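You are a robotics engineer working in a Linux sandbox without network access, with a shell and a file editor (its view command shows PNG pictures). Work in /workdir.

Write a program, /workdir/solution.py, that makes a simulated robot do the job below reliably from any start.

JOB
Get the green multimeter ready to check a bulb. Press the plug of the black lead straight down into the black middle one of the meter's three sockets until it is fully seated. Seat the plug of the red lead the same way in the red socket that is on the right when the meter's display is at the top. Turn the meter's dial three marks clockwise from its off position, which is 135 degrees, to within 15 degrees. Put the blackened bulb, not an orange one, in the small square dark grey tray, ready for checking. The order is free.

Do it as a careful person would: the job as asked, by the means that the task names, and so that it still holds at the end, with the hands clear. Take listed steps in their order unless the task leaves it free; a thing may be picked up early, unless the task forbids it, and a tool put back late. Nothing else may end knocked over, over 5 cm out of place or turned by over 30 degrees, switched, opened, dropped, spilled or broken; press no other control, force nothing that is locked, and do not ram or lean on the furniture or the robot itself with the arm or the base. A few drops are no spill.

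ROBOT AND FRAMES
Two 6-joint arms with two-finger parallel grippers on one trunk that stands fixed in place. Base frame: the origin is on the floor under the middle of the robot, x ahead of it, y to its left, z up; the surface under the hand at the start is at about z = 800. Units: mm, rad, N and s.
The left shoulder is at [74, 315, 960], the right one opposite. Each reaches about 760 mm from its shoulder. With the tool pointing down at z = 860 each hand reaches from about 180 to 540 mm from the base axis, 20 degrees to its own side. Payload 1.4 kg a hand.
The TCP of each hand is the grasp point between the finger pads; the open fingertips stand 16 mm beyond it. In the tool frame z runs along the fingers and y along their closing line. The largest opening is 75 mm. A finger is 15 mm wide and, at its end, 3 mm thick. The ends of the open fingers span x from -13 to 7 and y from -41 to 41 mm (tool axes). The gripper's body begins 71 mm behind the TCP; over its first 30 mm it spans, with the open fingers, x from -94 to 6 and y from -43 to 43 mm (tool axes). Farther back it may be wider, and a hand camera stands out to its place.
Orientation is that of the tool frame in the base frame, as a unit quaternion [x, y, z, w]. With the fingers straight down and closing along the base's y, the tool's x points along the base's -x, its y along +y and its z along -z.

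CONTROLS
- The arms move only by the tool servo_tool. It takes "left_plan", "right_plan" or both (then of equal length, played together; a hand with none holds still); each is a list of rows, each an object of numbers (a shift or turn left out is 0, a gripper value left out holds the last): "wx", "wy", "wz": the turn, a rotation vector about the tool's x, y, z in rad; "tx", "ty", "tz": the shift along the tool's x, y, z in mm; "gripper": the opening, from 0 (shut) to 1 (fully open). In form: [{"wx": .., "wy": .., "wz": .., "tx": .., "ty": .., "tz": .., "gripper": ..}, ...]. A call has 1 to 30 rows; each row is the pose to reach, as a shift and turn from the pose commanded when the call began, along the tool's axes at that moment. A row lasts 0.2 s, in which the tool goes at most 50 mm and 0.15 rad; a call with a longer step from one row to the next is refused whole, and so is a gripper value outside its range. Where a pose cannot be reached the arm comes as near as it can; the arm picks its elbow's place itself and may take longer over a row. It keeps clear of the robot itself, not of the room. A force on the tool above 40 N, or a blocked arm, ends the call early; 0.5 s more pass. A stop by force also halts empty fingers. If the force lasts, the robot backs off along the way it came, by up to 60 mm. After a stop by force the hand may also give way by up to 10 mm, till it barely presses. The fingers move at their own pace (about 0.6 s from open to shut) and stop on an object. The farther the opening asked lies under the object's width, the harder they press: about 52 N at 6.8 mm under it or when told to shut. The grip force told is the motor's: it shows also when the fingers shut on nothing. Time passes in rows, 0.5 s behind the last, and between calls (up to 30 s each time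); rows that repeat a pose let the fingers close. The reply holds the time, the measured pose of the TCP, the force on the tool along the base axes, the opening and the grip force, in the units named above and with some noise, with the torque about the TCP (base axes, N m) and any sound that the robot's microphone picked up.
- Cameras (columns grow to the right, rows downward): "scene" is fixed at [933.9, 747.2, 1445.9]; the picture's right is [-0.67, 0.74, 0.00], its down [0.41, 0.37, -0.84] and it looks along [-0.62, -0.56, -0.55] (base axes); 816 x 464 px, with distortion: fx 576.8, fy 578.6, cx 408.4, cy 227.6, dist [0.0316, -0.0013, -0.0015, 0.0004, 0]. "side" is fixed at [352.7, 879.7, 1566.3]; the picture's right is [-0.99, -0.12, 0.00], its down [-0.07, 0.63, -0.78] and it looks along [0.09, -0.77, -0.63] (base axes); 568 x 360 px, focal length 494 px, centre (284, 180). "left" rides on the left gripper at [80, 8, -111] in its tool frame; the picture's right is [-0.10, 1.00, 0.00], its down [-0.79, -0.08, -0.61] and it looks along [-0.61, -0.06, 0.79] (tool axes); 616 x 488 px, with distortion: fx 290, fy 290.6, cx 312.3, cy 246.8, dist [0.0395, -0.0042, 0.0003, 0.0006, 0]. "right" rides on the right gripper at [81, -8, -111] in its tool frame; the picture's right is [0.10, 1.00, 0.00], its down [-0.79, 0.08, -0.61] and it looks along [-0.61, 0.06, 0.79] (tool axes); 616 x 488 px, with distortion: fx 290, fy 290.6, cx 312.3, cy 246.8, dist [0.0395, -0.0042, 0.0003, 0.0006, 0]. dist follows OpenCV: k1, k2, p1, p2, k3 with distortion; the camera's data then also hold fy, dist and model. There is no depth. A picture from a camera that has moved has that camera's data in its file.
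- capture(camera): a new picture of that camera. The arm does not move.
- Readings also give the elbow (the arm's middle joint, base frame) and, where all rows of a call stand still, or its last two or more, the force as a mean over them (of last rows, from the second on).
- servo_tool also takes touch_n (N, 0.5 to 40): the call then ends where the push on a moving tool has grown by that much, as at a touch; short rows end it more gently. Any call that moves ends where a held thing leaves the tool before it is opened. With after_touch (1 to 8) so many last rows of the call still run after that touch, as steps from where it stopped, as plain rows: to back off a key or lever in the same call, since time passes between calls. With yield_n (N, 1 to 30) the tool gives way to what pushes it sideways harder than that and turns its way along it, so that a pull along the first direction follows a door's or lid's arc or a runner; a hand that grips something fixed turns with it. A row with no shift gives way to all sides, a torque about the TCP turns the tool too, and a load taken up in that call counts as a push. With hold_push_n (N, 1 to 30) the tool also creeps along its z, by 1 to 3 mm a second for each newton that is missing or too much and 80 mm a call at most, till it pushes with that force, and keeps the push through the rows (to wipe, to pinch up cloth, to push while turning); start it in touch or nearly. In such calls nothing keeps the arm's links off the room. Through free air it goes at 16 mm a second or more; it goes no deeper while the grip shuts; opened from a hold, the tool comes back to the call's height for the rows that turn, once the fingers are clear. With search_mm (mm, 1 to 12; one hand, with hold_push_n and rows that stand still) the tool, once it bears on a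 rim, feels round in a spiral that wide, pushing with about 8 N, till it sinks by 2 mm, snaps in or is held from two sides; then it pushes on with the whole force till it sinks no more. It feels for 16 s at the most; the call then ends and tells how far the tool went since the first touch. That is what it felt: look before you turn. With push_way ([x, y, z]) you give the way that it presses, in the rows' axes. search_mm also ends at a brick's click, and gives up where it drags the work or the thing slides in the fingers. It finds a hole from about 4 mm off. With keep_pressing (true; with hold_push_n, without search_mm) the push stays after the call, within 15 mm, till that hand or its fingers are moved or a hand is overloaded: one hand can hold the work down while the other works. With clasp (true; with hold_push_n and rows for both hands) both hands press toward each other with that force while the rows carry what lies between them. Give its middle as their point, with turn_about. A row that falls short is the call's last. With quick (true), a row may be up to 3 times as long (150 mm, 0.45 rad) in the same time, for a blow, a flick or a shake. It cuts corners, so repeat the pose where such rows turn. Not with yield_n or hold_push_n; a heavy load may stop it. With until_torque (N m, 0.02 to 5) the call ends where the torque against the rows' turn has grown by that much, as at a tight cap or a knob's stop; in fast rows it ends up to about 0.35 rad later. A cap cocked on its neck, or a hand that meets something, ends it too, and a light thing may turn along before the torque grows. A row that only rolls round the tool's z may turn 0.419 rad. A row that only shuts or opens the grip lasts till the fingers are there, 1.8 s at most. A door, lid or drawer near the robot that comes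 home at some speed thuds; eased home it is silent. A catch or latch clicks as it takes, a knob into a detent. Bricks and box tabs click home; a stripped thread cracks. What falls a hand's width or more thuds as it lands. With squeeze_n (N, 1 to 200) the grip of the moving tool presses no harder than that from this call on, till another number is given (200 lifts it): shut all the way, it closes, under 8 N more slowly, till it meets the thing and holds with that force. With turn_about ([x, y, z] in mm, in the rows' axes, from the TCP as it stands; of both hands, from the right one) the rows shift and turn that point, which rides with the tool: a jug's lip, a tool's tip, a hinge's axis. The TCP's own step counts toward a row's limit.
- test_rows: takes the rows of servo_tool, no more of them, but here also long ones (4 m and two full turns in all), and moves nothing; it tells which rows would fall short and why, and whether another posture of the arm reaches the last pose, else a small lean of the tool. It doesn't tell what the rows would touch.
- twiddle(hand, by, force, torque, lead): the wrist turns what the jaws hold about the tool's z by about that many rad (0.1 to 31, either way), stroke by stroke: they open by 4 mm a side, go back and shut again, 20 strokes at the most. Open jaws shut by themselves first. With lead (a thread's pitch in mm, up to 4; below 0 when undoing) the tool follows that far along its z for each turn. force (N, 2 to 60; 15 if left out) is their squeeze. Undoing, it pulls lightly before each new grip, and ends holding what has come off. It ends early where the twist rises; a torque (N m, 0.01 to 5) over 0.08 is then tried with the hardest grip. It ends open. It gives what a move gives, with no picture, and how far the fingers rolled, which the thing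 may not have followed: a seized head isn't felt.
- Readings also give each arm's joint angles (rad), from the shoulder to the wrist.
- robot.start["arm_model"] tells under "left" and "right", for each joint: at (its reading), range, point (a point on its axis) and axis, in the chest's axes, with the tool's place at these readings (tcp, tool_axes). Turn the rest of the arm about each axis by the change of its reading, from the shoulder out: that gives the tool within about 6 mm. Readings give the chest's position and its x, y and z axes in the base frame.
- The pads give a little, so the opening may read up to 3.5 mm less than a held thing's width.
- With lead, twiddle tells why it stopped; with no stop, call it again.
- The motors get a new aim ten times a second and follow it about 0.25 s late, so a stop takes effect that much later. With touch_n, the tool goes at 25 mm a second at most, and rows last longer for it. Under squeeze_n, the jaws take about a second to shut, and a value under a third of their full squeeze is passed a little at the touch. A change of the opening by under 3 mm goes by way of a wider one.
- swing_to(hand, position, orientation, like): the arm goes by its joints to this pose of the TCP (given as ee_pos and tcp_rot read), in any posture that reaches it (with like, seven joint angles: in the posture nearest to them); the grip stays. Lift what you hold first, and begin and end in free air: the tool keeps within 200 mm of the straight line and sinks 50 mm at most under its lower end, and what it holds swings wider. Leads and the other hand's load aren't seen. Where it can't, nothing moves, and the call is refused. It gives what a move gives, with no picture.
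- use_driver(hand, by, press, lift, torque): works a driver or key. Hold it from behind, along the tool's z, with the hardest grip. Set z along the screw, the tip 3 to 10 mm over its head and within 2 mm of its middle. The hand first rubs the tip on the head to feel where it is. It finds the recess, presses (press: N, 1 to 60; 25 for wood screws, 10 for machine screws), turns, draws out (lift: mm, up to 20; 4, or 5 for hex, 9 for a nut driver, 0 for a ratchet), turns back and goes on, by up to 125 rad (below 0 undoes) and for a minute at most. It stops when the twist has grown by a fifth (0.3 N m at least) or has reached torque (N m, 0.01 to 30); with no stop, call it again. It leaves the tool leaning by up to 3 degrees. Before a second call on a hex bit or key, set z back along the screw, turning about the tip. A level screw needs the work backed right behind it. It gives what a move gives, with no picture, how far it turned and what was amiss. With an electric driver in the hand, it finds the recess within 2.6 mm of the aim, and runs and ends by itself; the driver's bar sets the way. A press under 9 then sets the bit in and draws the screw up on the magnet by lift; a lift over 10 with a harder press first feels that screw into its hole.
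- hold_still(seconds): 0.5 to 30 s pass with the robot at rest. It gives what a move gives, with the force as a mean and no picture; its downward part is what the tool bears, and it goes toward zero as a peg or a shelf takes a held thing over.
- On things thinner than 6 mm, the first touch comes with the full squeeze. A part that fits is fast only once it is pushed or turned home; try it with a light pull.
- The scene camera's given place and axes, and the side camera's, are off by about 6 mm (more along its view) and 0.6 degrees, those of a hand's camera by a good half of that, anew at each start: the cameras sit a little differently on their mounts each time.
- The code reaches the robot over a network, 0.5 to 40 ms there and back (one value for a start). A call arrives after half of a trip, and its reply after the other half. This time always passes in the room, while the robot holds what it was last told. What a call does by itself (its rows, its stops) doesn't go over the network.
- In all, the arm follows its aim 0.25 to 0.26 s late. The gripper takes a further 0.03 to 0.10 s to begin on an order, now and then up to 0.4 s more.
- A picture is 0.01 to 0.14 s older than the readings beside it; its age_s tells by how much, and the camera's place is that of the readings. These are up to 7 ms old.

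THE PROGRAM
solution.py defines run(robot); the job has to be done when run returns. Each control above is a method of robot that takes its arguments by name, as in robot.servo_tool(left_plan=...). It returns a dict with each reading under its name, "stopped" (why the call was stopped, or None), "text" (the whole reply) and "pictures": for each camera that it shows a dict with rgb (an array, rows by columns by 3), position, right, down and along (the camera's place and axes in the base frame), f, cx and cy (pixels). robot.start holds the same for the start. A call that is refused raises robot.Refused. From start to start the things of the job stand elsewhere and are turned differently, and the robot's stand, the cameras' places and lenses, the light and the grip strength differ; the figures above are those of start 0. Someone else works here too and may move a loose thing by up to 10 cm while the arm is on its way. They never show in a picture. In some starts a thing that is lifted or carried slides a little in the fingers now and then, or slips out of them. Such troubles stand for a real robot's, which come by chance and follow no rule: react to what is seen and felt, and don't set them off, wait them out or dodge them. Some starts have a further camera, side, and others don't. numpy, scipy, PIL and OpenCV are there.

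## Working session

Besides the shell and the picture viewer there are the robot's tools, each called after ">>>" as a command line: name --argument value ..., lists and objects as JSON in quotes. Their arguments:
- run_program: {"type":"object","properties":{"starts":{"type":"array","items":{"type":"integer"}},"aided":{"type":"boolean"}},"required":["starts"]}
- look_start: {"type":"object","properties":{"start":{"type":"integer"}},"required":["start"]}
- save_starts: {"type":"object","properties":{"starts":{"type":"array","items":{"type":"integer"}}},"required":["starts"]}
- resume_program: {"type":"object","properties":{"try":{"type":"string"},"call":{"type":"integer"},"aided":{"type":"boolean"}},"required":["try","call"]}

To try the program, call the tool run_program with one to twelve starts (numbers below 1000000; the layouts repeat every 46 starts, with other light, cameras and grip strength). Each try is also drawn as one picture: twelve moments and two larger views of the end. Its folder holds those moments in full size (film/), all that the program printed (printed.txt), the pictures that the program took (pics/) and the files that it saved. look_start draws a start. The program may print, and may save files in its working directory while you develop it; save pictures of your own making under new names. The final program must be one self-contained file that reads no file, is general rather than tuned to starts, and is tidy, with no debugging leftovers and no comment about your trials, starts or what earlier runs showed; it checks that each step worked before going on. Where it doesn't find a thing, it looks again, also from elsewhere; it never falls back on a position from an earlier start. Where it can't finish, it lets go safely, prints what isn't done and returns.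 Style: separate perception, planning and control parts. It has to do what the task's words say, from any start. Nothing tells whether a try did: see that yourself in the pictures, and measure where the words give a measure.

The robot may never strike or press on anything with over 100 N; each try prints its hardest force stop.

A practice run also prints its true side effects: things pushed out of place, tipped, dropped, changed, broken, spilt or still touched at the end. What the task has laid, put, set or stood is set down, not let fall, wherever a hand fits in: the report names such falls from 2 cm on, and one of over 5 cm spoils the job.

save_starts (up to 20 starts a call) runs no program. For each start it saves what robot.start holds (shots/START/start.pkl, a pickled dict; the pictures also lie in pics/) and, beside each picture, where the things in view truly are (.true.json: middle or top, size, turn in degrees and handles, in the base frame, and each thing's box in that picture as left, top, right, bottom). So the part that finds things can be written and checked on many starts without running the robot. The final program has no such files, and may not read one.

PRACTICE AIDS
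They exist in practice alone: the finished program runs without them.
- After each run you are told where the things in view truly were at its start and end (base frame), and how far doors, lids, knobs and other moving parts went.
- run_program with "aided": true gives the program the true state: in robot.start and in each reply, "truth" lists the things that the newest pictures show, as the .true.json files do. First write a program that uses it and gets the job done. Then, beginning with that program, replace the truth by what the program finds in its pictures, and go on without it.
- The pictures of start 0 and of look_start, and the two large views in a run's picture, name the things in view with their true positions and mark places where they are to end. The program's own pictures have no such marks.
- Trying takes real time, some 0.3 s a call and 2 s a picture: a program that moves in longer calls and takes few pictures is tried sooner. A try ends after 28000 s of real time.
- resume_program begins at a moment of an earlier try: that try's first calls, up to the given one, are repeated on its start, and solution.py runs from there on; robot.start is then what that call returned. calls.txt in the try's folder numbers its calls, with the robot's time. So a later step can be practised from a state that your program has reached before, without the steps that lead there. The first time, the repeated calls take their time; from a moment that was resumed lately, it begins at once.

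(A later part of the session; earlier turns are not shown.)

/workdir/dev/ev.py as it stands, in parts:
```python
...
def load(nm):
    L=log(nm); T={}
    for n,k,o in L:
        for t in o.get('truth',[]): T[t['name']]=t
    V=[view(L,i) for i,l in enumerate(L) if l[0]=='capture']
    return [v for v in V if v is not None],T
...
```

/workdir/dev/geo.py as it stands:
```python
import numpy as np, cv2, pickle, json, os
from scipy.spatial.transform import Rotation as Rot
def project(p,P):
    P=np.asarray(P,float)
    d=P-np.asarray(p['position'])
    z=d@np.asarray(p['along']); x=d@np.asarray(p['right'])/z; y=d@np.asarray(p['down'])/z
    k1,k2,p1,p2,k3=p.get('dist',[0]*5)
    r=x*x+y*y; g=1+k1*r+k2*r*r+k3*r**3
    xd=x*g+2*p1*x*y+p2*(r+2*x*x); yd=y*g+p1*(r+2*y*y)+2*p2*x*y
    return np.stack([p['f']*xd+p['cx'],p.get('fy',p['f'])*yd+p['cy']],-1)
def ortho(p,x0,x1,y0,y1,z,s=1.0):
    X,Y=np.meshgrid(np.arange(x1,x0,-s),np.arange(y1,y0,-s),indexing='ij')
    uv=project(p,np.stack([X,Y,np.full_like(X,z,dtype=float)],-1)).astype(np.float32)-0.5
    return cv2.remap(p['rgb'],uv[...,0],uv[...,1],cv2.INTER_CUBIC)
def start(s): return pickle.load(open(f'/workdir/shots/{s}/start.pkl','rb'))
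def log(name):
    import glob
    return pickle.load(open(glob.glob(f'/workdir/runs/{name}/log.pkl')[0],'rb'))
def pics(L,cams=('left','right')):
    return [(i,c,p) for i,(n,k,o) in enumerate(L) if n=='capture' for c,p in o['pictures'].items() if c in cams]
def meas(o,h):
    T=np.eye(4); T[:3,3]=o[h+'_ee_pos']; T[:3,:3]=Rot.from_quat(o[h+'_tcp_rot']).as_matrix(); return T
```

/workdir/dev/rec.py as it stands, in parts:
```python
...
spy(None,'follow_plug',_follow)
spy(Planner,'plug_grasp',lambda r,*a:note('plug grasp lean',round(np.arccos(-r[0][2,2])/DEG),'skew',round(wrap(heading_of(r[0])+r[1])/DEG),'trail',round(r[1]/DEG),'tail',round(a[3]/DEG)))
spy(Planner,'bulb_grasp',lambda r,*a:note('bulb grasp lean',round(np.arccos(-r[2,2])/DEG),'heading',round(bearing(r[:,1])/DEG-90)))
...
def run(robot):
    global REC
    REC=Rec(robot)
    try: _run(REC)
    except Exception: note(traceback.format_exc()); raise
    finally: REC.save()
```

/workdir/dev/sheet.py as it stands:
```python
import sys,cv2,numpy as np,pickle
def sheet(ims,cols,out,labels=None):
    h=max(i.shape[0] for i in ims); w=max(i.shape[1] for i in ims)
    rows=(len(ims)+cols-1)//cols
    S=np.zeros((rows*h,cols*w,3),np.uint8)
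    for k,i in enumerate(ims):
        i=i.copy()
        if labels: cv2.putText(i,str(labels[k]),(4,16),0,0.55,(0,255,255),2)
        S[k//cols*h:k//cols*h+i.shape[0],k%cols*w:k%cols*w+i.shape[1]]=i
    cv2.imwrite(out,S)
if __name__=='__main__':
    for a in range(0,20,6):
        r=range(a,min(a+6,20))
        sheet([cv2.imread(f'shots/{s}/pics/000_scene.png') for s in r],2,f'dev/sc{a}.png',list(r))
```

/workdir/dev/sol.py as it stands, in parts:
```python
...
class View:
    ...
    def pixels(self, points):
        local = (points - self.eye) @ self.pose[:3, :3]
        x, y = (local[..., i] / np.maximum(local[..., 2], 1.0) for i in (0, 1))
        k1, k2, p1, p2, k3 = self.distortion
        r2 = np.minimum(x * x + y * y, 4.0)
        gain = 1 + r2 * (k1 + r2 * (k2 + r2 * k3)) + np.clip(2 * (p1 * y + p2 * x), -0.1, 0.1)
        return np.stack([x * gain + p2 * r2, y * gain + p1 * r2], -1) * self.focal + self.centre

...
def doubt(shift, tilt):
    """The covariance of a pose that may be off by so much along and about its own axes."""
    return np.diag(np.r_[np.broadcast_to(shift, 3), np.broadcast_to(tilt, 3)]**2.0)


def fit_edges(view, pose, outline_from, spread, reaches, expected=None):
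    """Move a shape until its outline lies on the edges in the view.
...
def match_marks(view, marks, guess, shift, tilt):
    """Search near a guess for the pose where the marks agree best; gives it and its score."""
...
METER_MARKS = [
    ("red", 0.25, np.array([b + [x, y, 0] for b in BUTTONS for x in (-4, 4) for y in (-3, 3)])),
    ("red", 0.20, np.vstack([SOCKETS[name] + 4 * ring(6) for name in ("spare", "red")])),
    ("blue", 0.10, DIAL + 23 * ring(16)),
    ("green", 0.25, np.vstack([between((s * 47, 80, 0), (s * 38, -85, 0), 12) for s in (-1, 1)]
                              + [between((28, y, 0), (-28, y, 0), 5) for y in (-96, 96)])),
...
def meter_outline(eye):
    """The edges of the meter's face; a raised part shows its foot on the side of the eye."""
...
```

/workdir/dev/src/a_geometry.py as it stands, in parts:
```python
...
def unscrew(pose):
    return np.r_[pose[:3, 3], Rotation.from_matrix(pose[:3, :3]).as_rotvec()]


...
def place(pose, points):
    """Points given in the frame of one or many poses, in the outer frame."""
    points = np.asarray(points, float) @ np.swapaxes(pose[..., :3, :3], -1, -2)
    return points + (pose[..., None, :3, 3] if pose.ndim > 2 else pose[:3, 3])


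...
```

>>> run_program --starts '[0,1,4,5,6,7,8,9,11,12,13,14]' --aided true

```text
start 0: the program ran to its end; ended at 313 s after 203 calls; force stops 0; side effects: none; picture: runs/012_start0/film.png
truly, at the start (base frame, mm): 
truly, at the end (base frame, mm): black lead plug middle [504.0, 61.0, 841.0], turned -56.0 degrees; green multimeter middle [459.0, 123.0, 819.0], turned 42.0 degrees; red lead plug middle [536.0, 79.0, 841.0], turned 85.0 degrees; green multimeter dial middle [471.0, 111.0, 843.0], turned to 135.0 degrees (shut 0.0, open 180.0); blackened bulb middle [431.0, -145.0, 815.0], turned -63.0 degrees; small tray middle [406.0, -156.0, 810.0], turned -170.0 degrees; green multimeter rel button middle [460.0, 160.0, 840.0], slid to -0.0 (shut 0.0, open 2.0); green multimeter max button middle [448.0, 149.0, 840.0], slid to -0.0 (shut 0.0, open 2.0); green multimeter light button middle [435.0, 137.0, 840.0], slid to -0.0 (shut 0.0, open 2.0); green multimeter hold button middle [423.0, 126.0, 840.0], slid to -0.0 (shut 0.0, open 2.0); right bench drawer middle [505.0, -540.0, 684.0], slid to 0.0 (shut 0.0, open 320.0); blue ring lug middle [641.0, -376.0, 803.0], turned -85.0 degrees; green ring lug middle [675.0, -364.0, 803.0], turned -89.0 degrees; relay middle [660.0, -250.0, 820.0], turned -40.0 degrees; black bench probe middle [654.0, 269.0, 805.0], turned 159.0 degrees; left bench drawer middle [505.0, 140.0, 684.0], slid to 0.0 (shut 0.0, open 320.0)
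truly, parts that move: green multimeter dial turns from 0 (shut) to 180 (open) degrees: 0 at the start, 0 to 135.3 on the way, 135 at the end; green multimeter rel button slides from 0 (shut) to 2 (open) mm: -0 at the start, -0 to -0 on the way, -0 at the end; green multimeter max button slides from 0 (shut) to 2 (open) mm: -0 at the start, -0 to -0 on the way, -0 at the end; green multimeter light button slides from 0 (shut) to 2 (open) mm: -0 at the start, -0 to -0 on the way, -0 at the end; green multimeter hold button slides from 0 (shut) to 2 (open) mm: -0 at the start, -0 to -0 on the way, -0 at the end; right bench drawer slides from 0 (shut) to 320 (open) mm: 0 at the start, 0 to 0 on the way, 0 at the end; left bench drawer slides from 0 (shut) to 320 (open) mm: 0 at the start, 0 to 0 on the way, 0 at the end

start 1: the program ran to its end; ended at 290 s after 173 calls; force stops 0; side effects: none; picture: runs/012_start1/film.png
truly, at the start (base frame, mm): 
truly, at the end (base frame, mm): black lead plug middle [369.0, -65.0, 841.0], turned 71.0 degrees; green multimeter middle [436.0, -85.0, 819.0], turned -107.0 degrees; red lead plug middle [363.0, -86.0, 841.0], turned 78.0 degrees; green multimeter dial middle [419.0, -80.0, 843.0], turned to 135.0 degrees (shut 0.0, open 180.0); blackened bulb middle [416.0, -271.0, 815.0], turned 180.0 degrees; small tray middle [405.0, -274.0, 810.0], turned -124.0 degrees; green multimeter rel button middle [453.0, -117.0, 840.0], slid to -0.0 (shut 0.0, open 2.0); blue ring lug middle [591.0, -476.0, 803.0], turned -85.0 degrees; relay middle [610.0, -350.0, 820.0], turned -40.0 degrees; green multimeter max button middle [458.0, -101.0, 840.0], slid to -0.0 (shut 0.0, open 2.0); green multimeter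 light button middle [463.0, -85.0, 840.0], slid to -0.0 (shut 0.0, open 2.0); green ring lug middle [625.0, -464.0, 803.0], turned -89.0 degrees; indicator bulb middle [657.0, 282.0, 811.0], turned -50.0 degrees; green multimeter hold button middle [468.0, -69.0, 840.0], slid to -0.0 (shut 0.0, open 2.0); right bench drawer middle [455.0, -640.0, 684.0], slid to 0.0 (shut 0.0, open 320.0); yellow ring lug middle [659.0, -452.0, 803.0], turned -93.0 degrees
truly, parts that move: green multimeter dial turns from 0 (shut) to 180 (open) degrees: 0 at the start, 0 to 135 on the way, 135 at the end; green multimeter light button slides from 0 (shut) to 2 (open) mm: -0 at the start, -0 to -0 on the way, -0 at the end; green multimeter hold button slides from 0 (shut) to 2 (open) mm: -0 at the start, -0 to -0 on the way, -0 at the end; green multimeter max button slides from 0 (shut) to 2 (open) mm: -0 at the start, -0 to -0 on the way, -0 at the end; green multimeter rel button slides from 0 (shut) to 2 (open) mm: -0 at the start, -0 to -0 on the way, -0 at the end; left bench drawer slides from 0 (shut) to 320 (open) mm: 0 at the start, 0 to 0 on the way, 0 at the end; right bench drawer slides from 0 (shut) to 320 (open) mm: 0 at the start, 0 to 0 on the way, 0 at the end

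start 4: the program crashed; ended at 175 s after 104 calls; force stops 0; side effects: bench meter black plug is still touched; picture: runs/012_start4/film.png
truly, at the start (base frame, mm): 
truly, at the end (base frame, mm): black lead plug middle [365.0, 13.0, 849.0], turned 158.0 degrees; green multimeter middle [433.0, -25.0, 819.0], turned -115.0 degrees; red lead plug middle [361.0, -17.0, 841.0], turned 63.0 degrees; green multimeter dial middle [418.0, -18.0, 843.0], turned to 135.0 degrees (shut 0.0, open 180.0); blackened bulb middle [530.0, -151.0, 811.0], turned -90.0 degrees; small tray middle [412.0, -215.0, 810.0], turned -6.0 degrees; green multimeter light button middle [461.0, -28.0, 840.0], slid to -0.0 (shut 0.0, open 2.0); green multimeter max button middle [454.0, -44.0, 840.0], slid to -0.0 (shut 0.0, open 2.0); green multimeter hold button middle [468.0, -13.0, 840.0], slid to -0.0 (shut 0.0, open 2.0); green multimeter rel button middle [447.0, -59.0, 840.0], slid to -0.0 (shut 0.0, open 2.0); left bench drawer middle [455.0, 90.0, 684.0], slid to 0.0 (shut 0.0, open 320.0); red bench lead middle [626.0, 78.0, 815.0]; red bench probe middle [624.0, 92.0, 805.0], turned -171.0 degrees; blown fuse middle [619.0, -113.0, 802.0], turned -30.0 degrees; black bench lead middle [636.0, 145.0, 810.0]; relay middle [630.0, -170.0, 820.0], turned -76.0 degrees
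truly, parts that move: green multimeter dial turns from 0 (shut) to 180 (open) degrees: 0 at the start, 0 to 135 on the way, 135 at the end; green multimeter rel button slides from 0 (shut) to 2 (open) mm: -0 at the start, -0 to -0 on the way, -0 at the end; green multimeter max button slides from 0 (shut) to 2 (open) mm: -0 at the start, -0 to -0 on the way, -0 at the end; green multimeter light button slides from 0 (shut) to 2 (open) mm: -0 at the start, -0 to -0 on the way, -0 at the end; green multimeter hold button slides from 0 (shut) to 2 (open) mm: -0 at the start, -0 to -0 on the way, -0 at the end; left bench drawer slides from 0 (shut) to 320 (open) mm: 0 at the start, 0 to 0 on the way, 0 at the end
Traceback (most recent call last):
  File "solution.py", line 1512, in run
    try: _run(REC)
         ~~~~^^^^^
  File "solution.py", line 1439, in run
    try: st(); break
         ~~^^
  File "solution.py", line 1368, in seat_plug
    tip = place(inv(meter @ seat), held[:3, 3]) - SEATED_DEPTH * UP
                    ~~~~~~^~~~~~
ValueError: matmul: Input operand 0 does not have enough dimensions (has 0, gufunc core with signature (n?,k),(k,m?)->(n?,m?) requires 1)

start 5: the program ran to its end; ended at 258 s after 156 calls; force stops 0; side effects: none; picture: runs/012_start5/film.png
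truly, at the start (base frame, mm): 
truly, at the end (base frame, mm): 
truly, parts that move: green multimeter dial turns from 0 (shut) to 180 (open) degrees: 0 at the start, 0 to 135 on the way, 135 at the end; green multimeter max button slides from 0 (shut) to 2 (open) mm: -0 at the start, -0 to -0 on the way, -0 at the end; green multimeter light button slides from 0 (shut) to 2 (open) mm: -0 at the start, -0 to -0 on the way, -0 at the end; green multimeter rel button slides from 0 (shut) to 2 (open) mm: -0 at the start, -0 to -0 on the way, -0 at the end; green multimeter hold button slides from 0 (shut) to 2 (open) mm: -0 at the start, -0 to -0 on the way, -0 at the end

start 6: the program ran to its end; ended at 499 s after 274 calls; force stops 0; side effects: none; picture: runs/012_start6/film.png
truly, at the start (base frame, mm): 
truly, at the end (base frame, mm): 
truly, parts that move: green multimeter dial turns from 0 (shut) to 180 (open) degrees: 0 at the start, 0 to 135 on the way, 135 at the end; green multimeter light button slides from 0 (shut) to 2 (open) mm: -0 at the start, -0 to -0 on the way, -0 at the end; green multimeter hold button slides from 0 (shut) to 2 (open) mm: -0 at the start, -0 to -0 on the way, -0 at the end; green multimeter max button slides from 0 (shut) to 2 (open) mm: -0 at the start, -0 to -0 on the way, -0 at the end; green multimeter rel button slides from 0 (shut) to 2 (open) mm: -0 at the start, -0 to -0 on the way, -0 at the end; left bench drawer slides from 0 (shut) to 320 (open) mm: 0 at the start, 0 to 0 on the way, 0 at the end

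start 7: the program crashed; ended at 286 s after 181 calls; force stops 0; side effects: bench meter black plug is still touched; picture: runs/012_start7/film.png
truly, at the start (base frame, mm): 
truly, at the end (base frame, mm): black lead plug middle [450.0, -45.0, 853.0], turned 179.0 degrees; green multimeter middle [468.0, 27.0, 819.0], turned -15.0 degrees; red lead plug middle [478.0, -53.0, 841.0], turned 95.0 degrees; green multimeter dial middle [464.0, 11.0, 843.0], turned to 135.0 degrees (shut 0.0, open 180.0); blackened bulb middle [580.0, -151.0, 811.0], turned -90.0 degrees; small tray middle [480.0, -231.0, 810.0], turned 19.0 degrees; green multimeter max button middle [483.0, 50.0, 840.0], slid to -0.0 (shut 0.0, open 2.0); green multimeter light button middle [467.0, 54.0, 840.0], slid to -0.0 (shut 0.0, open 2.0); green multimeter rel button middle [500.0, 46.0, 840.0], slid to -0.0 (shut 0.0, open 2.0); green multimeter hold button middle [451.0, 59.0, 840.0], slid to -0.0 (shut 0.0, open 2.0); blown fuse middle [669.0, -113.0, 802.0], turned -30.0 degrees; left bench drawer middle [505.0, 90.0, 684.0], slid to 0.0 (shut 0.0, open 320.0); relay middle [680.0, -170.0, 820.0], turned -76.0 degrees; red bench probe middle [676.0, 105.0, 805.0], turned -178.0 degrees; car fuse middle [737.0, -101.0, 802.0], turned -60.0 degrees; red bench lead middle [723.0, 57.0, 808.0]
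truly, parts that move: green multimeter dial turns from 0 (shut) to 180 (open) degrees: 0 at the start, 0 to 135 on the way, 135 at the end; green multimeter hold button slides from 0 (shut) to 2 (open) mm: -0 at the start, -0 to -0 on the way, -0 at the end; right bench drawer slides from 0 (shut) to 320 (open) mm: 0 at the start, 0 to 0 on the way, 0 at the end; green multimeter light button slides from 0 (shut) to 2 (open) mm: -0 at the start, -0 to -0 on the way, -0 at the end; green multimeter max button slides from 0 (shut) to 2 (open) mm: -0 at the start, -0 to -0 on the way, -0 at the end; green multimeter rel button slides from 0 (shut) to 2 (open) mm: -0 at the start, -0 to -0 on the way, -0 at the end; left bench drawer slides from 0 (shut) to 320 (open) mm: 0 at the start, 0 to 0 on the way, 0 at the end
Traceback (most recent call last):
  File "solution.py", line 1512, in run
    try: _run(REC)
         ~~~~^^^^^
  File "solution.py", line 1439, in run
    try: st(); break
         ~~^^
  File "solution.py", line 1368, in seat_plug
    tip = place(inv(meter @ seat), held[:3, 3]) - SEATED_DEPTH * UP
                    ~~~~~~^~~~~~
ValueError: matmul: Input operand 0 does not have enough dimensions (has 0, gufunc core with signature (n?,k),(k,m?)->(n?,m?) requires 1)

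start 8: the program crashed; ended at 101 s after 57 calls; force stops 0; side effects: bench meter red plug is still touched; picture: runs/012_start8/film.png
truly, at the start (base frame, mm): 
truly, at the end (base frame, mm): black lead plug middle [530.0, 203.0, 816.0], turned -146.0 degrees; green multimeter middle [455.0, 62.0, 819.0], turned 18.0 degrees; red lead plug middle [492.0, -3.0, 843.0], turned -114.0 degrees; green multimeter dial middle [460.0, 46.0, 844.0], turned to 135.1 degrees (shut 0.0, open 180.0); blackened bulb middle [580.0, -201.0, 811.0], turned -90.0 degrees; small tray middle [415.0, -270.0, 810.0], turned 73.0 degrees; green multimeter rel button middle [471.0, 94.0, 840.0], slid to -0.0 (shut 0.0, open 2.0); green multimeter max button middle [455.0, 89.0, 840.0], slid to -0.0 (shut 0.0, open 2.0); green multimeter light button middle [439.0, 84.0, 840.0], slid to -0.0 (shut 0.0, open 2.0); green multimeter hold button middle [423.0, 79.0, 840.0], slid to -0.0 (shut 0.0, open 2.0); left bench drawer middle [505.0, 40.0, 684.0], slid to 0.0 (shut 0.0, open 320.0); red bench lead middle [673.0, 31.0, 812.0]; red bench probe middle [665.0, 43.0, 805.0], turned -170.0 degrees; blown fuse middle [669.0, -163.0, 802.0], turned -30.0 degrees; black bench probe middle [678.0, 166.0, 805.0], turned 174.0 degrees; relay middle [680.0, -220.0, 820.0], turned -76.0 degrees
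truly, parts that move: green multimeter dial turns from 0 (shut) to 180 (open) degrees: 0 at the start, 0 to 135.4 on the way, 135.1 at the end; green multimeter hold button slides from 0 (shut) to 2 (open) mm: -0 at the start, -0 to -0 on the way, -0 at the end; green multimeter light button slides from 0 (shut) to 2 (open) mm: -0 at the start, -0 to -0 on the way, -0 at the end; green multimeter max button slides from 0 (shut) to 2 (open) mm: -0 at the start, -0 to -0 on the way, -0 at the end; green multimeter rel button slides from 0 (shut) to 2 (open) mm: -0 at the start, -0 to -0 on the way, -0 at the end; right bench drawer slides from 0 (shut) to 320 (open) mm: 0 at the start, 0 to 0 on the way, 0 at the end; left bench drawer slides from 0 (shut) to 320 (open) mm: 0 at the start, 0 to 0 on the way, 0 at the end
Traceback (most recent call last):
  File "solution.py", line 1512, in run
    try: _run(REC)
         ~~~~^^^^^
  File "solution.py", line 1439, in run
    try: st(); break
         ~~^^
  File "solution.py", line 1382, in seat_plug
    tip = place(inv(meter @ seat), held[:3, 3])
                    ~~~~~~^~~~~~
ValueError: matmul: Input operand 0 does not have enough dimensions (has 0, gufunc core with signature (n?,k),(k,m?)->(n?,m?) requires 1)

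start 9: the program ran to its end; ended at 425 s after 259 calls; force stops 0; side effects: none; picture: runs/012_start9/film.png
truly, at the start (base frame, mm): 
truly, at the end (base frame, mm): black lead plug middle [463.0, 34.0, 852.0], turned 125.0 degrees; green multimeter middle [532.0, 44.0, 819.0], turned -85.0 degrees; red lead plug middle [464.0, 17.0, 841.0], turned 95.0 degrees; green multimeter dial middle [515.0, 43.0, 843.0], turned to 135.0 degrees (shut 0.0, open 180.0); blackened bulb middle [363.0, -181.0, 815.0], turned -128.0 degrees; small tray middle [361.0, -187.0, 810.0], turned 37.0 degrees; blue ring lug middle [591.0, -376.0, 803.0], turned -85.0 degrees; right bench drawer middle [455.0, -540.0, 684.0], slid to 0.0 (shut 0.0, open 320.0); green ring lug middle [625.0, -364.0, 803.0], turned -89.0 degrees; relay middle [610.0, -250.0, 820.0], turned -40.0 degrees; black bench probe middle [624.0, 265.0, 805.0], turned 177.0 degrees; indicator bulb middle [657.0, 382.0, 811.0], turned -50.0 degrees; yellow ring lug middle [659.0, -352.0, 803.0], turned -93.0 degrees; socket wrench middle [615.0, -584.0, 806.0], turned -81.0 degrees; left bench drawer middle [455.0, 140.0, 684.0], slid to 0.0 (shut 0.0, open 320.0); blue phase wire middle [673.0, -479.0, 804.0]
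truly, parts that move: green multimeter dial turns from 0 (shut) to 180 (open) degrees: 0 at the start, 0 to 135 on the way, 135 at the end; left bench drawer slides from 0 (shut) to 320 (open) mm: 0 at the start, 0 to 0 on the way, 0 at the end; green multimeter hold button slides from 0 (shut) to 2 (open) mm: -0 at the start, -0 to -0 on the way, -0 at the end; green multimeter light button slides from 0 (shut) to 2 (open) mm: -0 at the start, -0 to -0 on the way, -0 at the end; green multimeter max button slides from 0 (shut) to 2 (open) mm: -0 at the start, -0 to -0 on the way, -0 at the end; green multimeter rel button slides from 0 (shut) to 2 (open) mm: -0 at the start, -0 to -0 on the way, -0 at the end; right bench drawer slides from 0 (shut) to 320 (open) mm: 0 at the start, 0 to 0 on the way, 0 at the end

start 11: the program ran to its end; ended at 311 s after 193 calls; force stops 0; side effects: none; picture: runs/012_start11/film.png
truly, at the start (base frame, mm): black lead plug middle [463.0, 221.0, 816.0], turned 11.0 degrees; green multimeter middle [463.0, 31.0, 819.0], turned -17.0 degrees; red lead plug middle [520.0, 175.0, 815.0], turned -111.0 degrees; green multimeter dial middle [458.0, 15.0, 843.0], turned to 0.0 degrees (shut 0.0, open 180.0); blackened bulb middle [530.0, -151.0, 811.0], turned -90.0 degrees; small tray middle [391.0, -193.0, 810.0], turned 161.0 degrees; relay middle [610.0, -300.0, 820.0], turned -40.0 degrees; green multimeter hold button middle [446.0, 64.0, 840.0], slid to -0.0 (shut 0.0, open 2.0); blue ring lug middle [591.0, -426.0, 803.0], turned -85.0 degrees; green multimeter light button middle [462.0, 59.0, 840.0], slid to -0.0 (shut 0.0, open 2.0); green multimeter max button middle [478.0, 54.0,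 840.0], slid to -0.0 (shut 0.0, open 2.0); black bench probe middle [628.0, 216.0, 805.0], turned 174.0 degrees; green ring lug middle [625.0, -414.0, 803.0], turned -89.0 degrees; green multimeter rel button middle [495.0, 49.0, 840.0], slid to -0.0 (shut 0.0, open 2.0); relay middle [630.0, -170.0, 820.0], turned -76.0 degrees; indicator bulb middle [657.0, 332.0, 811.0], turned -50.0 degrees
truly, at the end (base frame, mm): 
truly, parts that move: green multimeter dial turns from 0 (shut) to 180 (open) degrees: 0 at the start, 0 to 135 on the way, 135 at the end; green multimeter hold button slides from 0 (shut) to 2 (open) mm: -0 at the start, -0 to -0 on the way, -0 at the end; green multimeter light button slides from 0 (shut) to 2 (open) mm: -0 at the start, -0 to -0 on the way, -0 at the end; green multimeter max button slides from 0 (shut) to 2 (open) mm: -0 at the start, -0 to -0 on the way, -0 at the end; green multimeter rel button slides from 0 (shut) to 2 (open) mm: -0 at the start, -0 to -0 on the way, -0 at the end

start 12: the program ran to its end; ended at 310 s after 186 calls; force stops 0; side effects: none; picture: runs/012_start12/film.png
truly, at the start (base frame, mm): 
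truly, at the end (base frame, mm): black lead plug middle [467.0, 218.0, 814.0], turned 22.0 degrees; green multimeter middle [485.0, 33.0, 819.0], turned 72.0 degrees; red lead plug middle [559.0, 27.0, 841.0], turned -68.0 degrees; green multimeter dial middle [502.0, 27.0, 843.0], turned to 135.0 degrees (shut 0.0, open 180.0); blackened bulb middle [353.0, -194.0, 815.0], turned -99.0 degrees; small tray middle [349.0, -197.0, 810.0], turned 56.0 degrees; blue ring lug middle [541.0, -376.0, 803.0], turned -85.0 degrees; green ring lug middle [575.0, -364.0, 803.0], turned -89.0 degrees; right bench drawer middle [405.0, -540.0, 684.0], slid to 0.0 (shut 0.0, open 320.0); indicator bulb middle [607.0, 382.0, 811.0], turned -50.0 degrees; black bench probe middle [577.0, 265.0, 805.0], turned 175.0 degrees; relay middle [560.0, -250.0, 820.0], turned -40.0 degrees; yellow ring lug middle [609.0, -352.0, 803.0], turned -93.0 degrees; socket wrench middle [565.0, -584.0, 806.0], turned -81.0 degrees; green multimeter rel button middle [468.0, 64.0, 840.0], slid to -0.0 (shut 0.0, open 2.0); blue phase wire middle [623.0, -479.0, 804.0]
truly, parts that move: green multimeter dial turns from 0 (shut) to 180 (open) degrees: 0 at the start, 0 to 135.1 on the way, 135 at the end; green multimeter rel button slides from 0 (shut) to 2 (open) mm: -0 at the start, -0 to -0 on the way, -0 at the end; green multimeter max button slides from 0 (shut) to 2 (open) mm: -0 at the start, -0 to -0 on the way, -0 at the end; green multimeter light button slides from 0 (shut) to 2 (open) mm: -0 at the start, -0 to -0 on the way, -0 at the end; green multimeter hold button slides from 0 (shut) to 2 (open) mm: -0 at the start, -0 to -0 on the way, -0 at the end; tester power switch turns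 from -16 (shut) to 16 (open) degrees: -16 at the start, -16 to -16 on the way, -16 at the end; right bench drawer slides from 0 (shut) to 320 (open) mm: 0 at the start, 0 to 0 on the way, 0 at the end

start 13: the program crashed; ended at 126 s after 74 calls; force stops 0; side effects: bench meter red plug is still touched; picture: runs/012_start13/film.png
truly, at the start (base frame, mm): black lead plug middle [614.0, 331.0, 816.0], turned -11.0 degrees; green multimeter middle [516.0, 89.0, 819.0], turned 2.0 degrees; red lead plug middle [519.0, 245.0, 815.0], turned -102.0 degrees; green multimeter dial middle [517.0, 72.0, 843.0], turned to 0.0 degrees (shut 0.0, open 180.0); blackened bulb middle [580.0, -101.0, 811.0], turned -90.0 degrees; small tray middle [475.0, -142.0, 810.0], turned 79.0 degrees; green multimeter hold button middle [490.0, 114.0, 840.0], slid to -0.0 (shut 0.0, open 2.0); green multimeter light button middle [507.0, 115.0, 840.0], slid to -0.0 (shut 0.0, open 2.0); green multimeter max button middle [524.0, 115.0, 840.0], slid to -0.0 (shut 0.0, open 2.0); green multimeter rel button middle [541.0, 116.0, 840.0], slid to -0.0 (shut 0.0, open 2.0); blue ring lug middle [641.0, -376.0, 803.0], turned -85.0 degrees; left bench drawer middle [505.0, 140.0, 684.0], slid to 0.0 (shut 0.0, open 320.0); relay middle [660.0, -250.0, 820.0], turned -40.0 degrees; black bench probe middle [678.0, 265.0, 805.0], turned 174.0 degrees; green ring lug middle [675.0, -364.0, 803.0], turned -89.0 degrees; indicator bulb middle [707.0, 382.0, 811.0], turned -50.0 degrees
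truly, at the end (base frame, mm): black lead plug middle [614.0, 331.0, 816.0], turned -11.0 degrees; green multimeter middle [515.0, 89.0, 819.0], turned 1.0 degrees; red lead plug middle [534.0, 17.0, 841.0], turned -135.0 degrees; green multimeter dial middle [516.0, 72.0, 843.0], turned to 134.8 degrees (shut 0.0, open 180.0); blackened bulb middle [580.0, -101.0, 811.0], turned -90.0 degrees; small tray middle [475.0, -142.0, 810.0], turned 79.0 degrees; green multimeter rel button middle [540.0, 116.0, 840.0], slid to -0.0 (shut 0.0, open 2.0); green multimeter max button middle [523.0, 115.0, 840.0], slid to -0.0 (shut 0.0, open 2.0); green multimeter light button middle [506.0, 115.0, 840.0], slid to -0.0 (shut 0.0, open 2.0); green multimeter hold button middle [489.0, 115.0, 840.0], slid to -0.0 (shut 0.0, open 2.0); blown fuse middle [669.0, -63.0, 802.0], turned -30.0 degrees; red bench probe middle [668.0, 122.0, 805.0], turned -160.0 degrees; red bench lead middle [692.0, 110.0, 814.0]; relay middle [680.0, -120.0, 820.0], turned -76.0 degrees; car fuse middle [737.0, -51.0, 802.0], turned -60.0 degrees; left bench drawer middle [505.0, 140.0, 684.0], slid to 0.0 (shut 0.0, open 320.0)
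truly, parts that move: green multimeter dial turns from 0 (shut) to 180 (open) degrees: 0 at the start, 0 to 134.8 on the way, 134.8 at the end; green multimeter hold button slides from 0 (shut) to 2 (open) mm: -0 at the start, -0 to -0 on the way, -0 at the end; green multimeter light button slides from 0 (shut) to 2 (open) mm: -0 at the start, -0 to -0 on the way, -0 at the end; green multimeter max button slides from 0 (shut) to 2 (open) mm: -0 at the start, -0 to -0 on the way, -0 at the end; green multimeter rel button slides from 0 (shut) to 2 (open) mm: -0 at the start, -0 to -0 on the way, -0 at the end; left bench drawer slides from 0 (shut) to 320 (open) mm: 0 at the start, 0 to 0 on the way, 0 at the end; right bench drawer slides from 0 (shut) to 320 (open) mm: 0 at the start, 0 to 0 on the way, 0 at the end
Traceback (most recent call last):
  File "solution.py", line 1512, in run
    try: _run(REC)
         ~~~~^^^^^
  File "solution.py", line 1439, in run
    try: st(); break
         ~~^^
  File "solution.py", line 1382, in seat_plug
    tip = place(inv(meter @ seat), held[:3, 3])
                    ~~~~~~^~~~~~
ValueError: matmul: Input operand 0 does not have enough dimensions (has 0, gufunc core with signature (n?,k),(k,m?)->(n?,m?) requires 1)

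start 14: the program crashed; ended at 148 s after 81 calls; force stops 0; side effects: bench meter red plug is still touched; picture: runs/012_start14/film.png
truly, at the start (base frame, mm): 
truly, at the end (base frame, mm): black lead plug middle [444.0, 91.0, 816.0], turned -25.0 degrees; green multimeter middle [530.0, -30.0, 819.0], turned 90.0 degrees; red lead plug middle [601.0, -8.0, 849.0], turned -90.0 degrees; green multimeter dial middle [547.0, -30.0, 843.0], turned to 134.9 degrees (shut 0.0, open 180.0); blackened bulb middle [530.0, -201.0, 811.0], turned -90.0 degrees; small tray middle [405.0, -220.0, 810.0], turned -171.0 degrees; red bench probe middle [628.0, 51.0, 805.0], turned -172.0 degrees; green multimeter rel button middle [503.0, -5.0, 840.0], slid to -0.0 (shut 0.0, open 2.0); green multimeter max button middle [503.0, -21.0, 840.0], slid to -0.0 (shut 0.0, open 2.0); green multimeter light button middle [503.0, -38.0, 840.0], slid to -0.0 (shut 0.0, open 2.0); green multimeter hold button middle [504.0, -55.0, 840.0], slid to -0.0 (shut 0.0, open 2.0); red bench lead middle [707.0, 47.0, 812.0]; black bench lead middle [667.0, 117.0, 804.0]; blown fuse middle [619.0, -163.0, 802.0], turned -30.0 degrees; car fuse middle [687.0, -151.0, 802.0], turned -60.0 degrees; black bench probe middle [627.0, 166.0, 805.0], turned 174.0 degrees
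truly, parts that move: green multimeter dial turns from 0 (shut) to 180 (open) degrees: 0 at the start, 0 to 134.9 on the way, 134.9 at the end; green multimeter max button slides from 0 (shut) to 2 (open) mm: -0 at the start, -0 to -0 on the way, -0 at the end; green multimeter rel button slides from 0 (shut) to 2 (open) mm: -0 at the start, -0 to -0 on the way, -0 at the end; green multimeter light button slides from 0 (shut) to 2 (open) mm: -0 at the start, -0 to -0 on the way, -0 at the end; green multimeter hold button slides from 0 (shut) to 2 (open) mm: -0 at the start, -0 to -0 on the way, -0 at the end
Traceback (most recent call last):
  File "solution.py", line 1512, in run
    try: _run(REC)
         ~~~~^^^^^
  File "solution.py", line 1439, in run
    try: st(); break
         ~~^^
  File "solution.py", line 1368, in seat_plug
    tip = place(inv(meter @ seat), held[:3, 3]) - SEATED_DEPTH * UP
                    ~~~~~~^~~~~~
ValueError: matmul: Input operand 0 does not have enough dimensions (has 0, gufunc core with signature (n?,k),(k,m?)->(n?,m?) requires 1)
```

```bash
cd /workdir/dev; sed -i 's/note(traceback.format_exc()); raise/note("CRASH",traceback.format_exc())/' rec.py; cat > lg.sh <<'E'
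# lg.sh RUN lo hi [exclude]
awk -v a=$2 -v b=$3 '$1>=a && $1<=b' /workdir/runs/$1/out.txt | grep -vE "${4:-XXXX}" | sed 's/  */ /g; s/\[ /[/g; s/ \]/]/g; s/\. / /g; s/\.\]/]/g' | cut -c1-${5:-130}
E
cd ../runs; for d in 012_start{0,1,4,5,6,7,8,9,11,12,13,14}; do echo "== $d: $(grep -E 'SETBACK|pressed|pushed|snap|plug grasp|thud' $d/out.txt | sed 's/  */ /g; s/\] \[.*/]/; s/pressed /p/; s/pushed 20/P/; s/reply heard: //; s/plug grasp //; s/\[ /[/g' | tr '\n' ';')"; done
```

```text
== 012_start0: 43 SETBACK the red plug was not found;52 lean 25 skew 20 trail 0 tail -121;77 p[-0.1 0.1 -5.6];78 snap;79 P [-0.4 -0. 0.5];92 lean 41 skew 0 trail -180 tail -114;116 p[-0.1 1.2 0.5];127 p[0.3 0.3 -6.7];128 snap;129 P [0.4 -0. 0. ];160 SETBACK the fingers missed the bulb;196 SETBACK the right hand met something;
== 012_start1: 32 lean 13 skew -20 trail 0 tail 99;57 p[-0.7 -1.6 1.4];70 p[0.6 -2.8 -0.5];82 p[-1.6 -0.1 -6. ];83 snap;84 P [-0.9 -0.5 1.4];97 lean 17 skew 10 trail 0 tail -127;122 p[2.1 0.4 -5.3];124 P [-0.2 0. 3.4];125 snap;126 pushed 28 [-0.6 0.1 1.1];
== 012_start4: 32 lean 29 skew 0 trail 0 tail -89;54 p[0.6 0.1 -4.3];55 snap;56 P [-0.3 -0. -0.4];69 lean 33 skew 0 trail 180 tail 181;92 p[-1.6 -0.6 0.6];
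== 012_start5: 47 lean 13 skew 0 trail -180 tail -182;73 p[-0.1 1.1 0.2];82 p[0.2 -0.3 -7.2];83 snap;84 P [0.3 0.1 -0.2];97 lean 25 skew 0 trail 0 tail -75;117 p[0.7 0.1 -5.5];118 snap;119 P [-0.4 -0. -0.3];
== 012_start6: 48 lean 37 skew 40 trail 0 tail -150;73 p[1.3 0. -6.9];74 snap stopped in row 10 (left hand): the arm was blocked; the commanded pose is now the measured one;75 P [-0.3 0.1 0.2];88 lean 37 skew 0 trail 0 tail 25;101 SETBACK the black socket is out of reach;109 lean 37 skew 0 trail 0 tail 25;140 p[-7.5 -6.5 -2.5];153 p[-6.4 -5.5 -1.7];166 p[-5.1 -5.1 -1.8];179 p[-8.2 -6.1 -1.6];192 p[-6. -4.2 -1.7];205 p[-7.3 -7.5 -1.7];218 p[-5. -4.6 -1.8];231 p[-9.7 -5.2 -1.6];232 SETBACK the black plug did not find its socket;
== 012_start7: 47 lean 33 skew 0 trail 0 tail -16;69 p[0.6 -0.1 -2.8];82 p[-1. 0.8 -1.5];94 p[2.2 -0.1 -7.8];95 snap;96 P [-0.3 0.1 -0.8];144 SETBACK the black plug has fallen over;157 lean 33 skew 0 trail 180 tail 120;
== 012_start8: 26 lean 41 skew 0 trail -180 tail -238;55 p[-1.9 -0.1 -7. ];56 snap stopped in row 10 (left hand): the arm was blocked; the commanded pose is now the measured one;
== 012_start9: 50 lean 29 skew 0 trail 0 tail 49;74 p[0.2 0.1 -5.9];75 snap;76 P [-0.5 -0.2 0.2];89 lean 29 skew 0 trail 0 tail 41;112 p[-1.8 1.3 -2.6];123 p[-0.3 0.5 -1.5];134 p[2.9 0.3 -1.3];145 p[-2.3 -0.1 -1.5];152 p[0.3 1.8 -1.3];163 p[1.2 -2.7 -1.4];175 p[4.3 -0.9 -1.4];186 p[-4.3 -0.6 -1.4];187 SETBACK the black plug did not find its socket;216 SETBACK no place to look from;
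== 012_start11: 49 lean 45 skew 0 trail -180 tail -202;57 SETBACK the red plug is no longer where it was;66 lean 45 skew 0 trail -180 tail -201;75 SETBACK the red plug is no longer where it was;102 lean 37 skew 0 trail 0 tail -82;127 p[0.7 -1.5 -1.6];139 p[-0.4 1. -1.6];150 p[1.7 -0.1 -7.4];151 snap;152 P [-0.9 -0.1 0. ];
== 012_start12: 50 lean 37 skew 0 trail -180 tail -201;77 p[-1.4 2.1 -2.2];90 p[-0.8 2.1 -1.6];100 p[0.9 -0.4 -1.4];113 p[-3.6 1.1 -1.6];124 p[-1.4 0.2 -8. ];125 snap;126 P [0.5 0.1 -0.6];140 SETBACK no place to look from;154 SETBACK no place to look from;
== 012_start13: 49 lean 33 skew 0 trail -180 tail -188;72 p[0. -0.2 -5.2];73 snap;
== 012_start14: 51 lean 49 skew 0 trail -180 tail -213;
```

```bash
cd /workdir/dev; cat > t.py <<'E'
from ev import *
ims=[];lab=[]
for s in(4,7,8,13,14):
    V,T=load(f'012_start{s}'); v=V[-1]; g=v.d['meter']
    rough,_=match_marks(v,METER_MARKS,g,5,.03); F=[fit_edges(v,st,meter_outline,doubt(5,.03),(6,4,3,2,2),g) for st in(rough,g)]
    print(s,[(f.matched,round(f.share,2),unscrew(inv(g)@f.pose)[:3]) for f in F])
    im=v.rgb[...,::-1].copy(); f=max(F,key=lambda f:f.matched)
    for p in v.pixels(place(f.pose,meter_outline(place(inv(f.pose),v.eye)).points)): cv2.circle(im,tuple(np.rint(p).astype(int)),1,(0,255,255),-1)
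    ims.append(cv2.resize(im,None,fx=.75,fy=.75,interpolation=cv2.INTER_AREA)); lab.append(s)
sheet(ims,3,'a.png',lab)
E
python t.py
```

```text
4 [(96, np.float64(0.52), array([-0.56,  0.09, -0.34])), (93, np.float64(0.5), array([-0.56,  0.09, -0.34]))]
7 [(53, np.float64(0.52), array([-0.79,  0.85, -0.99])), (53, np.float64(0.52), array([-0.79,  0.84, -1.01]))]
8 [(68, np.float64(0.53), array([ 1.14, -2.2 ,  0.94])), (66, np.float64(0.52), array([ 1.15, -2.19,  0.92]))]
13 [(48, np.float64(0.46), array([-5.22,  2.44, -5.4 ])), (10, np.float64(0.09), array([-0.51,  0.57, -0.61]))]
14 [(68, np.float64(0.5), array([ 0.58,  1.36, -1.97])), (72, np.float64(0.53), array([ 0.55,  1.25, -1.85]))]
```

View /workdir/dev/a.png

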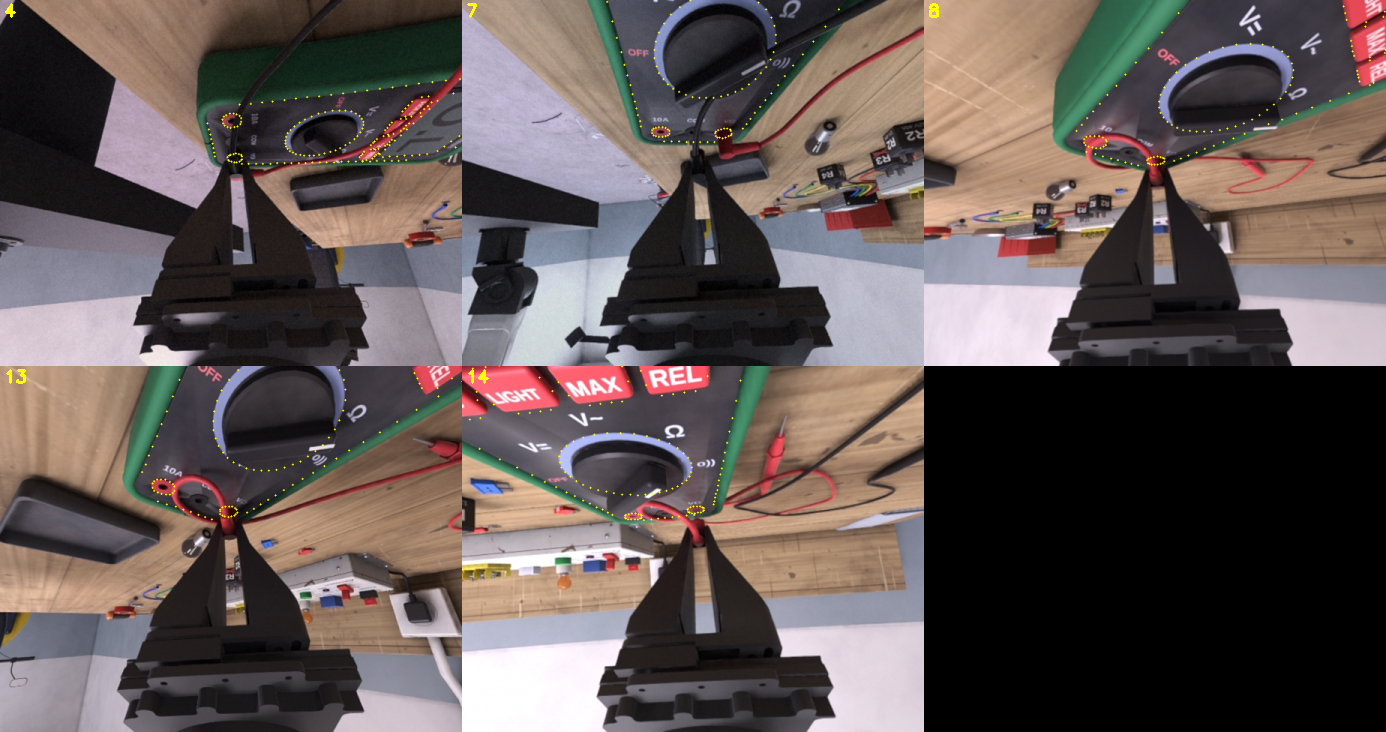

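```bash
cd /workdir/dev; X="meter fit|settled|probe|indicator"; echo 0; sh lg.sh 012_start0 21 47 "$X" 100; sh lg.sh 012_start0 146 200 "meter fit|probe|indicator" 70; echo 6; sh lg.sh 012_start6 88 142 "probe|indicator" 80; echo 12; grep "TRUE black lead" ../runs/012_start{12,9,7}/out.txt | cut -c17-
```

```text
0
23 dial 137
23 STEP ('red',)
24 spot_plug red 1 0.94 [506 276 801 1 -2 -121] 0.93 [506 276 801 0 -3 -121]
28 spot_plug red 2 0.72 [671 144 799 17 -48 -162] 0.66 [670 137 797 4 -65 -158]
32 spot_plug red 2 0.58 [676 133 797 5 -68 -163] 0.52 [726 127 793 -48 -5 8]
33 spot_plug red 1 0.93 [516 278 800 5 -1 -120] 0.9 [516 277 799 6 1 -120]
35 spot_plug red 1 0.96 [533 278 799 2 -2 -122] 0.72 [664 143 798 4 -40 -172]
37 spot_plug red 1 0.73 [660 152 801 17 -48 -167] 0.68 [649 153 800 -7 -47 -173]
39 spot_plug red 1 0.94 [530 279 800 3 -2 -121] 0.89 [530 279 800 3 -2 -121]
41 spot_plug red 1 0.72 [660 150 800 9 -7 -176] 0.71 [663 144 799 9 -31 -168]
43 spot_plug red 1 0.97 [526 277 800 2 -1 -120] 0.96 [526 278 800 2 -1 -120]
43 SETBACK the red plug was not found
47 STEP ('red',)
146 spot_tray 1 0.81 [410 -168 810 0 0 12]
148 spot_tray 1 0.87 [428 -166 810 0 0 7]
149 spot_bulb 1 0.59 [576 -112 815 -16 11 92] 0.29 [699 -211 815 -13 1
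151 spot_bulb 1 0.93 [588 -122 812 -2 6 95] 0.58 [724 -211 815 -12 16 
151 bulb grasp lean 35 heading -135
153 settled [-0 -0.7 -1]
154 spot_bulb 1 0.76 [584 -117 815 -20 7 83] 0.52 [730 -209 812 6 1 -1
156 settled [-0.6 -1.3 -1.6]
157 spot_bulb 1 0.53 [587 -120 813 4 12 -34] 0.1 [586 -92 812 11 4 -93
158 settled [-0.7 0.2 0.6]
160 grip right 27.5 11.5
160 SETBACK the fingers missed the bulb
165 STEP tray_bulb
167 spot_tray 1 0.78 [421 -162 810 0 0 6]
168 spot_tray 1 0.87 [392 -171 810 0 0 7]
169 spot_tray 1 0.7 [499 61 810 0 0 48]
171 spot_tray 1 0.61 [520 91 810 0 0 43]
173 spot_tray 1 0.36 [534 139 810 0 0 71]
175 spot_tray 1 0.95 [425 -166 810 0 0 6]
177 spot_tray 1 0.39 [710 -245 810 0 0 -0]
179 spot_tray 1 0.64 [423 -159 810 0 0 7]
181 spot_tray 1 0.51 [511 101 810 0 0 43]
183 spot_bulb 1 0.92 [585 -120 812 -5 5 95] 0.41 [732 -201 812 -10 -3 
183 bulb grasp lean 50 heading -15
185 settled [-0.7 0.2 0.8]
186 spot_bulb 1 0.71 [585 -126 812 -5 6 91] 0.35 [461 -126 812 -7 5 12
187 settled [-0.6 0.5 1]
188 spot_bulb 1 0.69 [584 -129 812 -6 7 80] 0.26 [464 -130 812 -8 -7 1
189 settled [-0.7 0.9 -0.3]
191 grip right 24.0 14.1
195 tray shows True 24.0
196 reply stopped in row 11 (right hand): the held thing left the tool
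196 SETBACK the right hand met something
6
88 meter fit none
88 spot_plug black 2 0.91 [587 313 800 -16 2 26] 0.55 [647 202 795 -28 7 -16]
88 plug grasp lean 37 skew 0 trail 0 tail 25
90 meter fit none
90 follow black 0.89 63 0.94 [6.9 -1.6 4 -0.5 -1.1 0.5]
93 settled [-2.1 2.9 -3.4]
94 meter fit none
94 follow black 0.79 58 0.88 [-2.7 1.3 -4 -0.1 0.3 0.1]
97 settled [-4.1 4 -4.4]
98 meter fit none
98 follow black 0.81 52 0.88 [-1.3 0 1 -0.3 -0.8 -1.2]
99 TRUE black lead plug [587.0, 329.0, 816.0] 117.0 19
99 grip left 9.2 54.8
100 TRUE black lead plug [582.0, 331.0, 869.0] 117.0 20
101 meter fit none
101 follow black 0.62 16 0.64 [0.3 0 0.7 -0 0.2 -4.3]
101 SETBACK the black socket is out of reach
102 TRUE black lead plug [574.0, 325.0, 816.0] 117.0 1
105 STEP ('black',)
107 meter fit 58 0.78 [-0.6 -2.6 -1 -0.2 0.5 0]
109 meter fit none
109 spot_plug black 2 0.93 [579 316 805 -1 -2 25] 0.92 [579 316 805 -1 -2 25]
109 plug grasp lean 37 skew 0 trail 0 tail 25
111 meter fit none
111 follow black 0.83 59 0.92 [10.4 -5.2 5.7 0.5 -0.4 1.2]
114 settled [-2.4 4.2 -4.9]
115 meter fit none
115 follow black 0.72 64 0.94 [-9.2 6 -10.1 0.5 0.7 -0.1]
118 settled [-4.2 4.1 -2.8]
119 meter fit none
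119 follow black 0.82 54 0.9 [-0.5 0 0.5 -0.4 0.1 -0.5]
120 grip left 9.0 54.7
121 TRUE black lead plug [569.0, 330.0, 871.0] 113.0 5
122 meter fit none
122 follow black 0.82 29 1.0 [2.1 -0.1 -1.6 -0.1 0.6 -4.1]
123 TRUE black lead plug [495.0, -64.0, 877.0] 28.0 6
124 meter fit 72 0.69 [3.2 -7.1 2.5 -1.6 -0.4 -0.3]
124 follow black 0.58 19 0.7 [-3 -0.1 0.2 0.3 6 14.8]
127 TRUE black lead plug [491.0, -73.0, 855.0] 8.0 2
127 settled [-7.2 5.5 -11.7]
128 meter fit 64 0.59 [0.6 -0.1 0 -0.3 -0.1 0.6]
128 follow black 0.69 23 0.79 [4.1 -0.1 -0.3 0.1 -5.2 -2.9]
131 settled [-5.7 4.8 -7.2]
132 meter fit 71 0.62 [0.5 0.2 -0.2 0.1 0.1 -0.4]
132 follow black 0.66 25 0.83 [1.2 -0.1 -0.5 -0 -1.1 -4.6]
138 landed (0, 0) [-8.1 -7.1 -3.3]
140 meter fit 68 0.6 [-0.5 2 -1.4 0.6 0.2 0.1]
140 follow black 0.67 26 0.84 [1.1 -0 -0.3 0.1 -1.7 -3.9]
140 pressed [-7.5 -6.5 -2.5] [-6.4 -6.4 -2.9]
12
t12/out.txt:4    TRUE black lead plug [469.0, 221.0, 816.0] 23.0 9
t12/out.txt:62    TRUE black lead plug [468.0, 218.0, 815.0] 23.0 19
t9/out.txt:4    TRUE black lead plug [573.0, 209.0, 816.0] 131.0 0
t9/out.txt:97    TRUE black lead plug [572.0, 209.0, 873.0] 131.0 1
t9/out.txt:99    TRUE black lead plug [464.0, 43.0, 878.0] 97.0 3
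t9/out.txt:101    TRUE black lead plug [462.0, 38.0, 867.0] 96.0 2
t9/out.txt:103    TRUE black lead plug [460.0, 38.0, 860.0] 96.0 3
t9/out.txt:110    TRUE black lead plug [458.0, 40.0, 853.0] 96.0 4
t9/out.txt:114    TRUE black lead plug [462.0, 38.0, 860.0] 96.0 3
t9/out.txt:121    TRUE black lead plug [462.0, 39.0, 853.0] 96.0 3
t9/out.txt:125    TRUE black lead plug [462.0, 40.0, 859.0] 96.0 3
t9/out.txt:132    TRUE black lead plug [464.0, 39.0, 853.0] 96.0 3
t9/out.txt:136    TRUE black lead plug [463.0, 39.0, 859.0] 96.0 3
t9/out.txt:143    TRUE black lead plug [460.0, 38.0, 853.0] 96.0 4
t9/out.txt:154    TRUE black lead plug [462.0, 39.0, 859.0] 96.0 3
t9/out.txt:161    TRUE black lead plug [463.0, 36.0, 853.0] 96.0 3
t9/out.txt:166    TRUE black lead plug [462.0, 39.0, 859.0] 96.0 3
t9/out.txt:172    TRUE black lead plug [467.0, 37.0, 862.0] 96.0 2
t9/out.txt:173    TRUE black lead plug [466.0, 38.0, 853.0] 96.0 2
t9/out.txt:177    TRUE black lead plug [462.0, 39.0, 859.0] 96.0 3
t9/out.txt:184    TRUE black lead plug [458.0, 38.0, 853.0] 96.0 4
t9/out.txt:188    TRUE black lead plug [461.0, 37.0, 853.0] 119.0 15
t9/out.txt:189    TRUE black lead plug [462.0, 35.0, 853.0] 123.0 25
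t7/out.txt:4    TRUE black lead plug [590.0, 329.0, 816.0] -150.0 2
t7/out.txt:165    TRUE black lead plug [592.0, 329.0, 887.0] -150.0 2
t7/out.txt:167    TRUE black lead plug [447.0, -35.0, 874.0] 180.0 3
t7/out.txt:169    TRUE black lead plug [448.0, -43.0, 865.0] 176.0 4
t7/out.txt:171    TRUE black lead plug [446.0, -43.0, 856.0] 178.0 5
```

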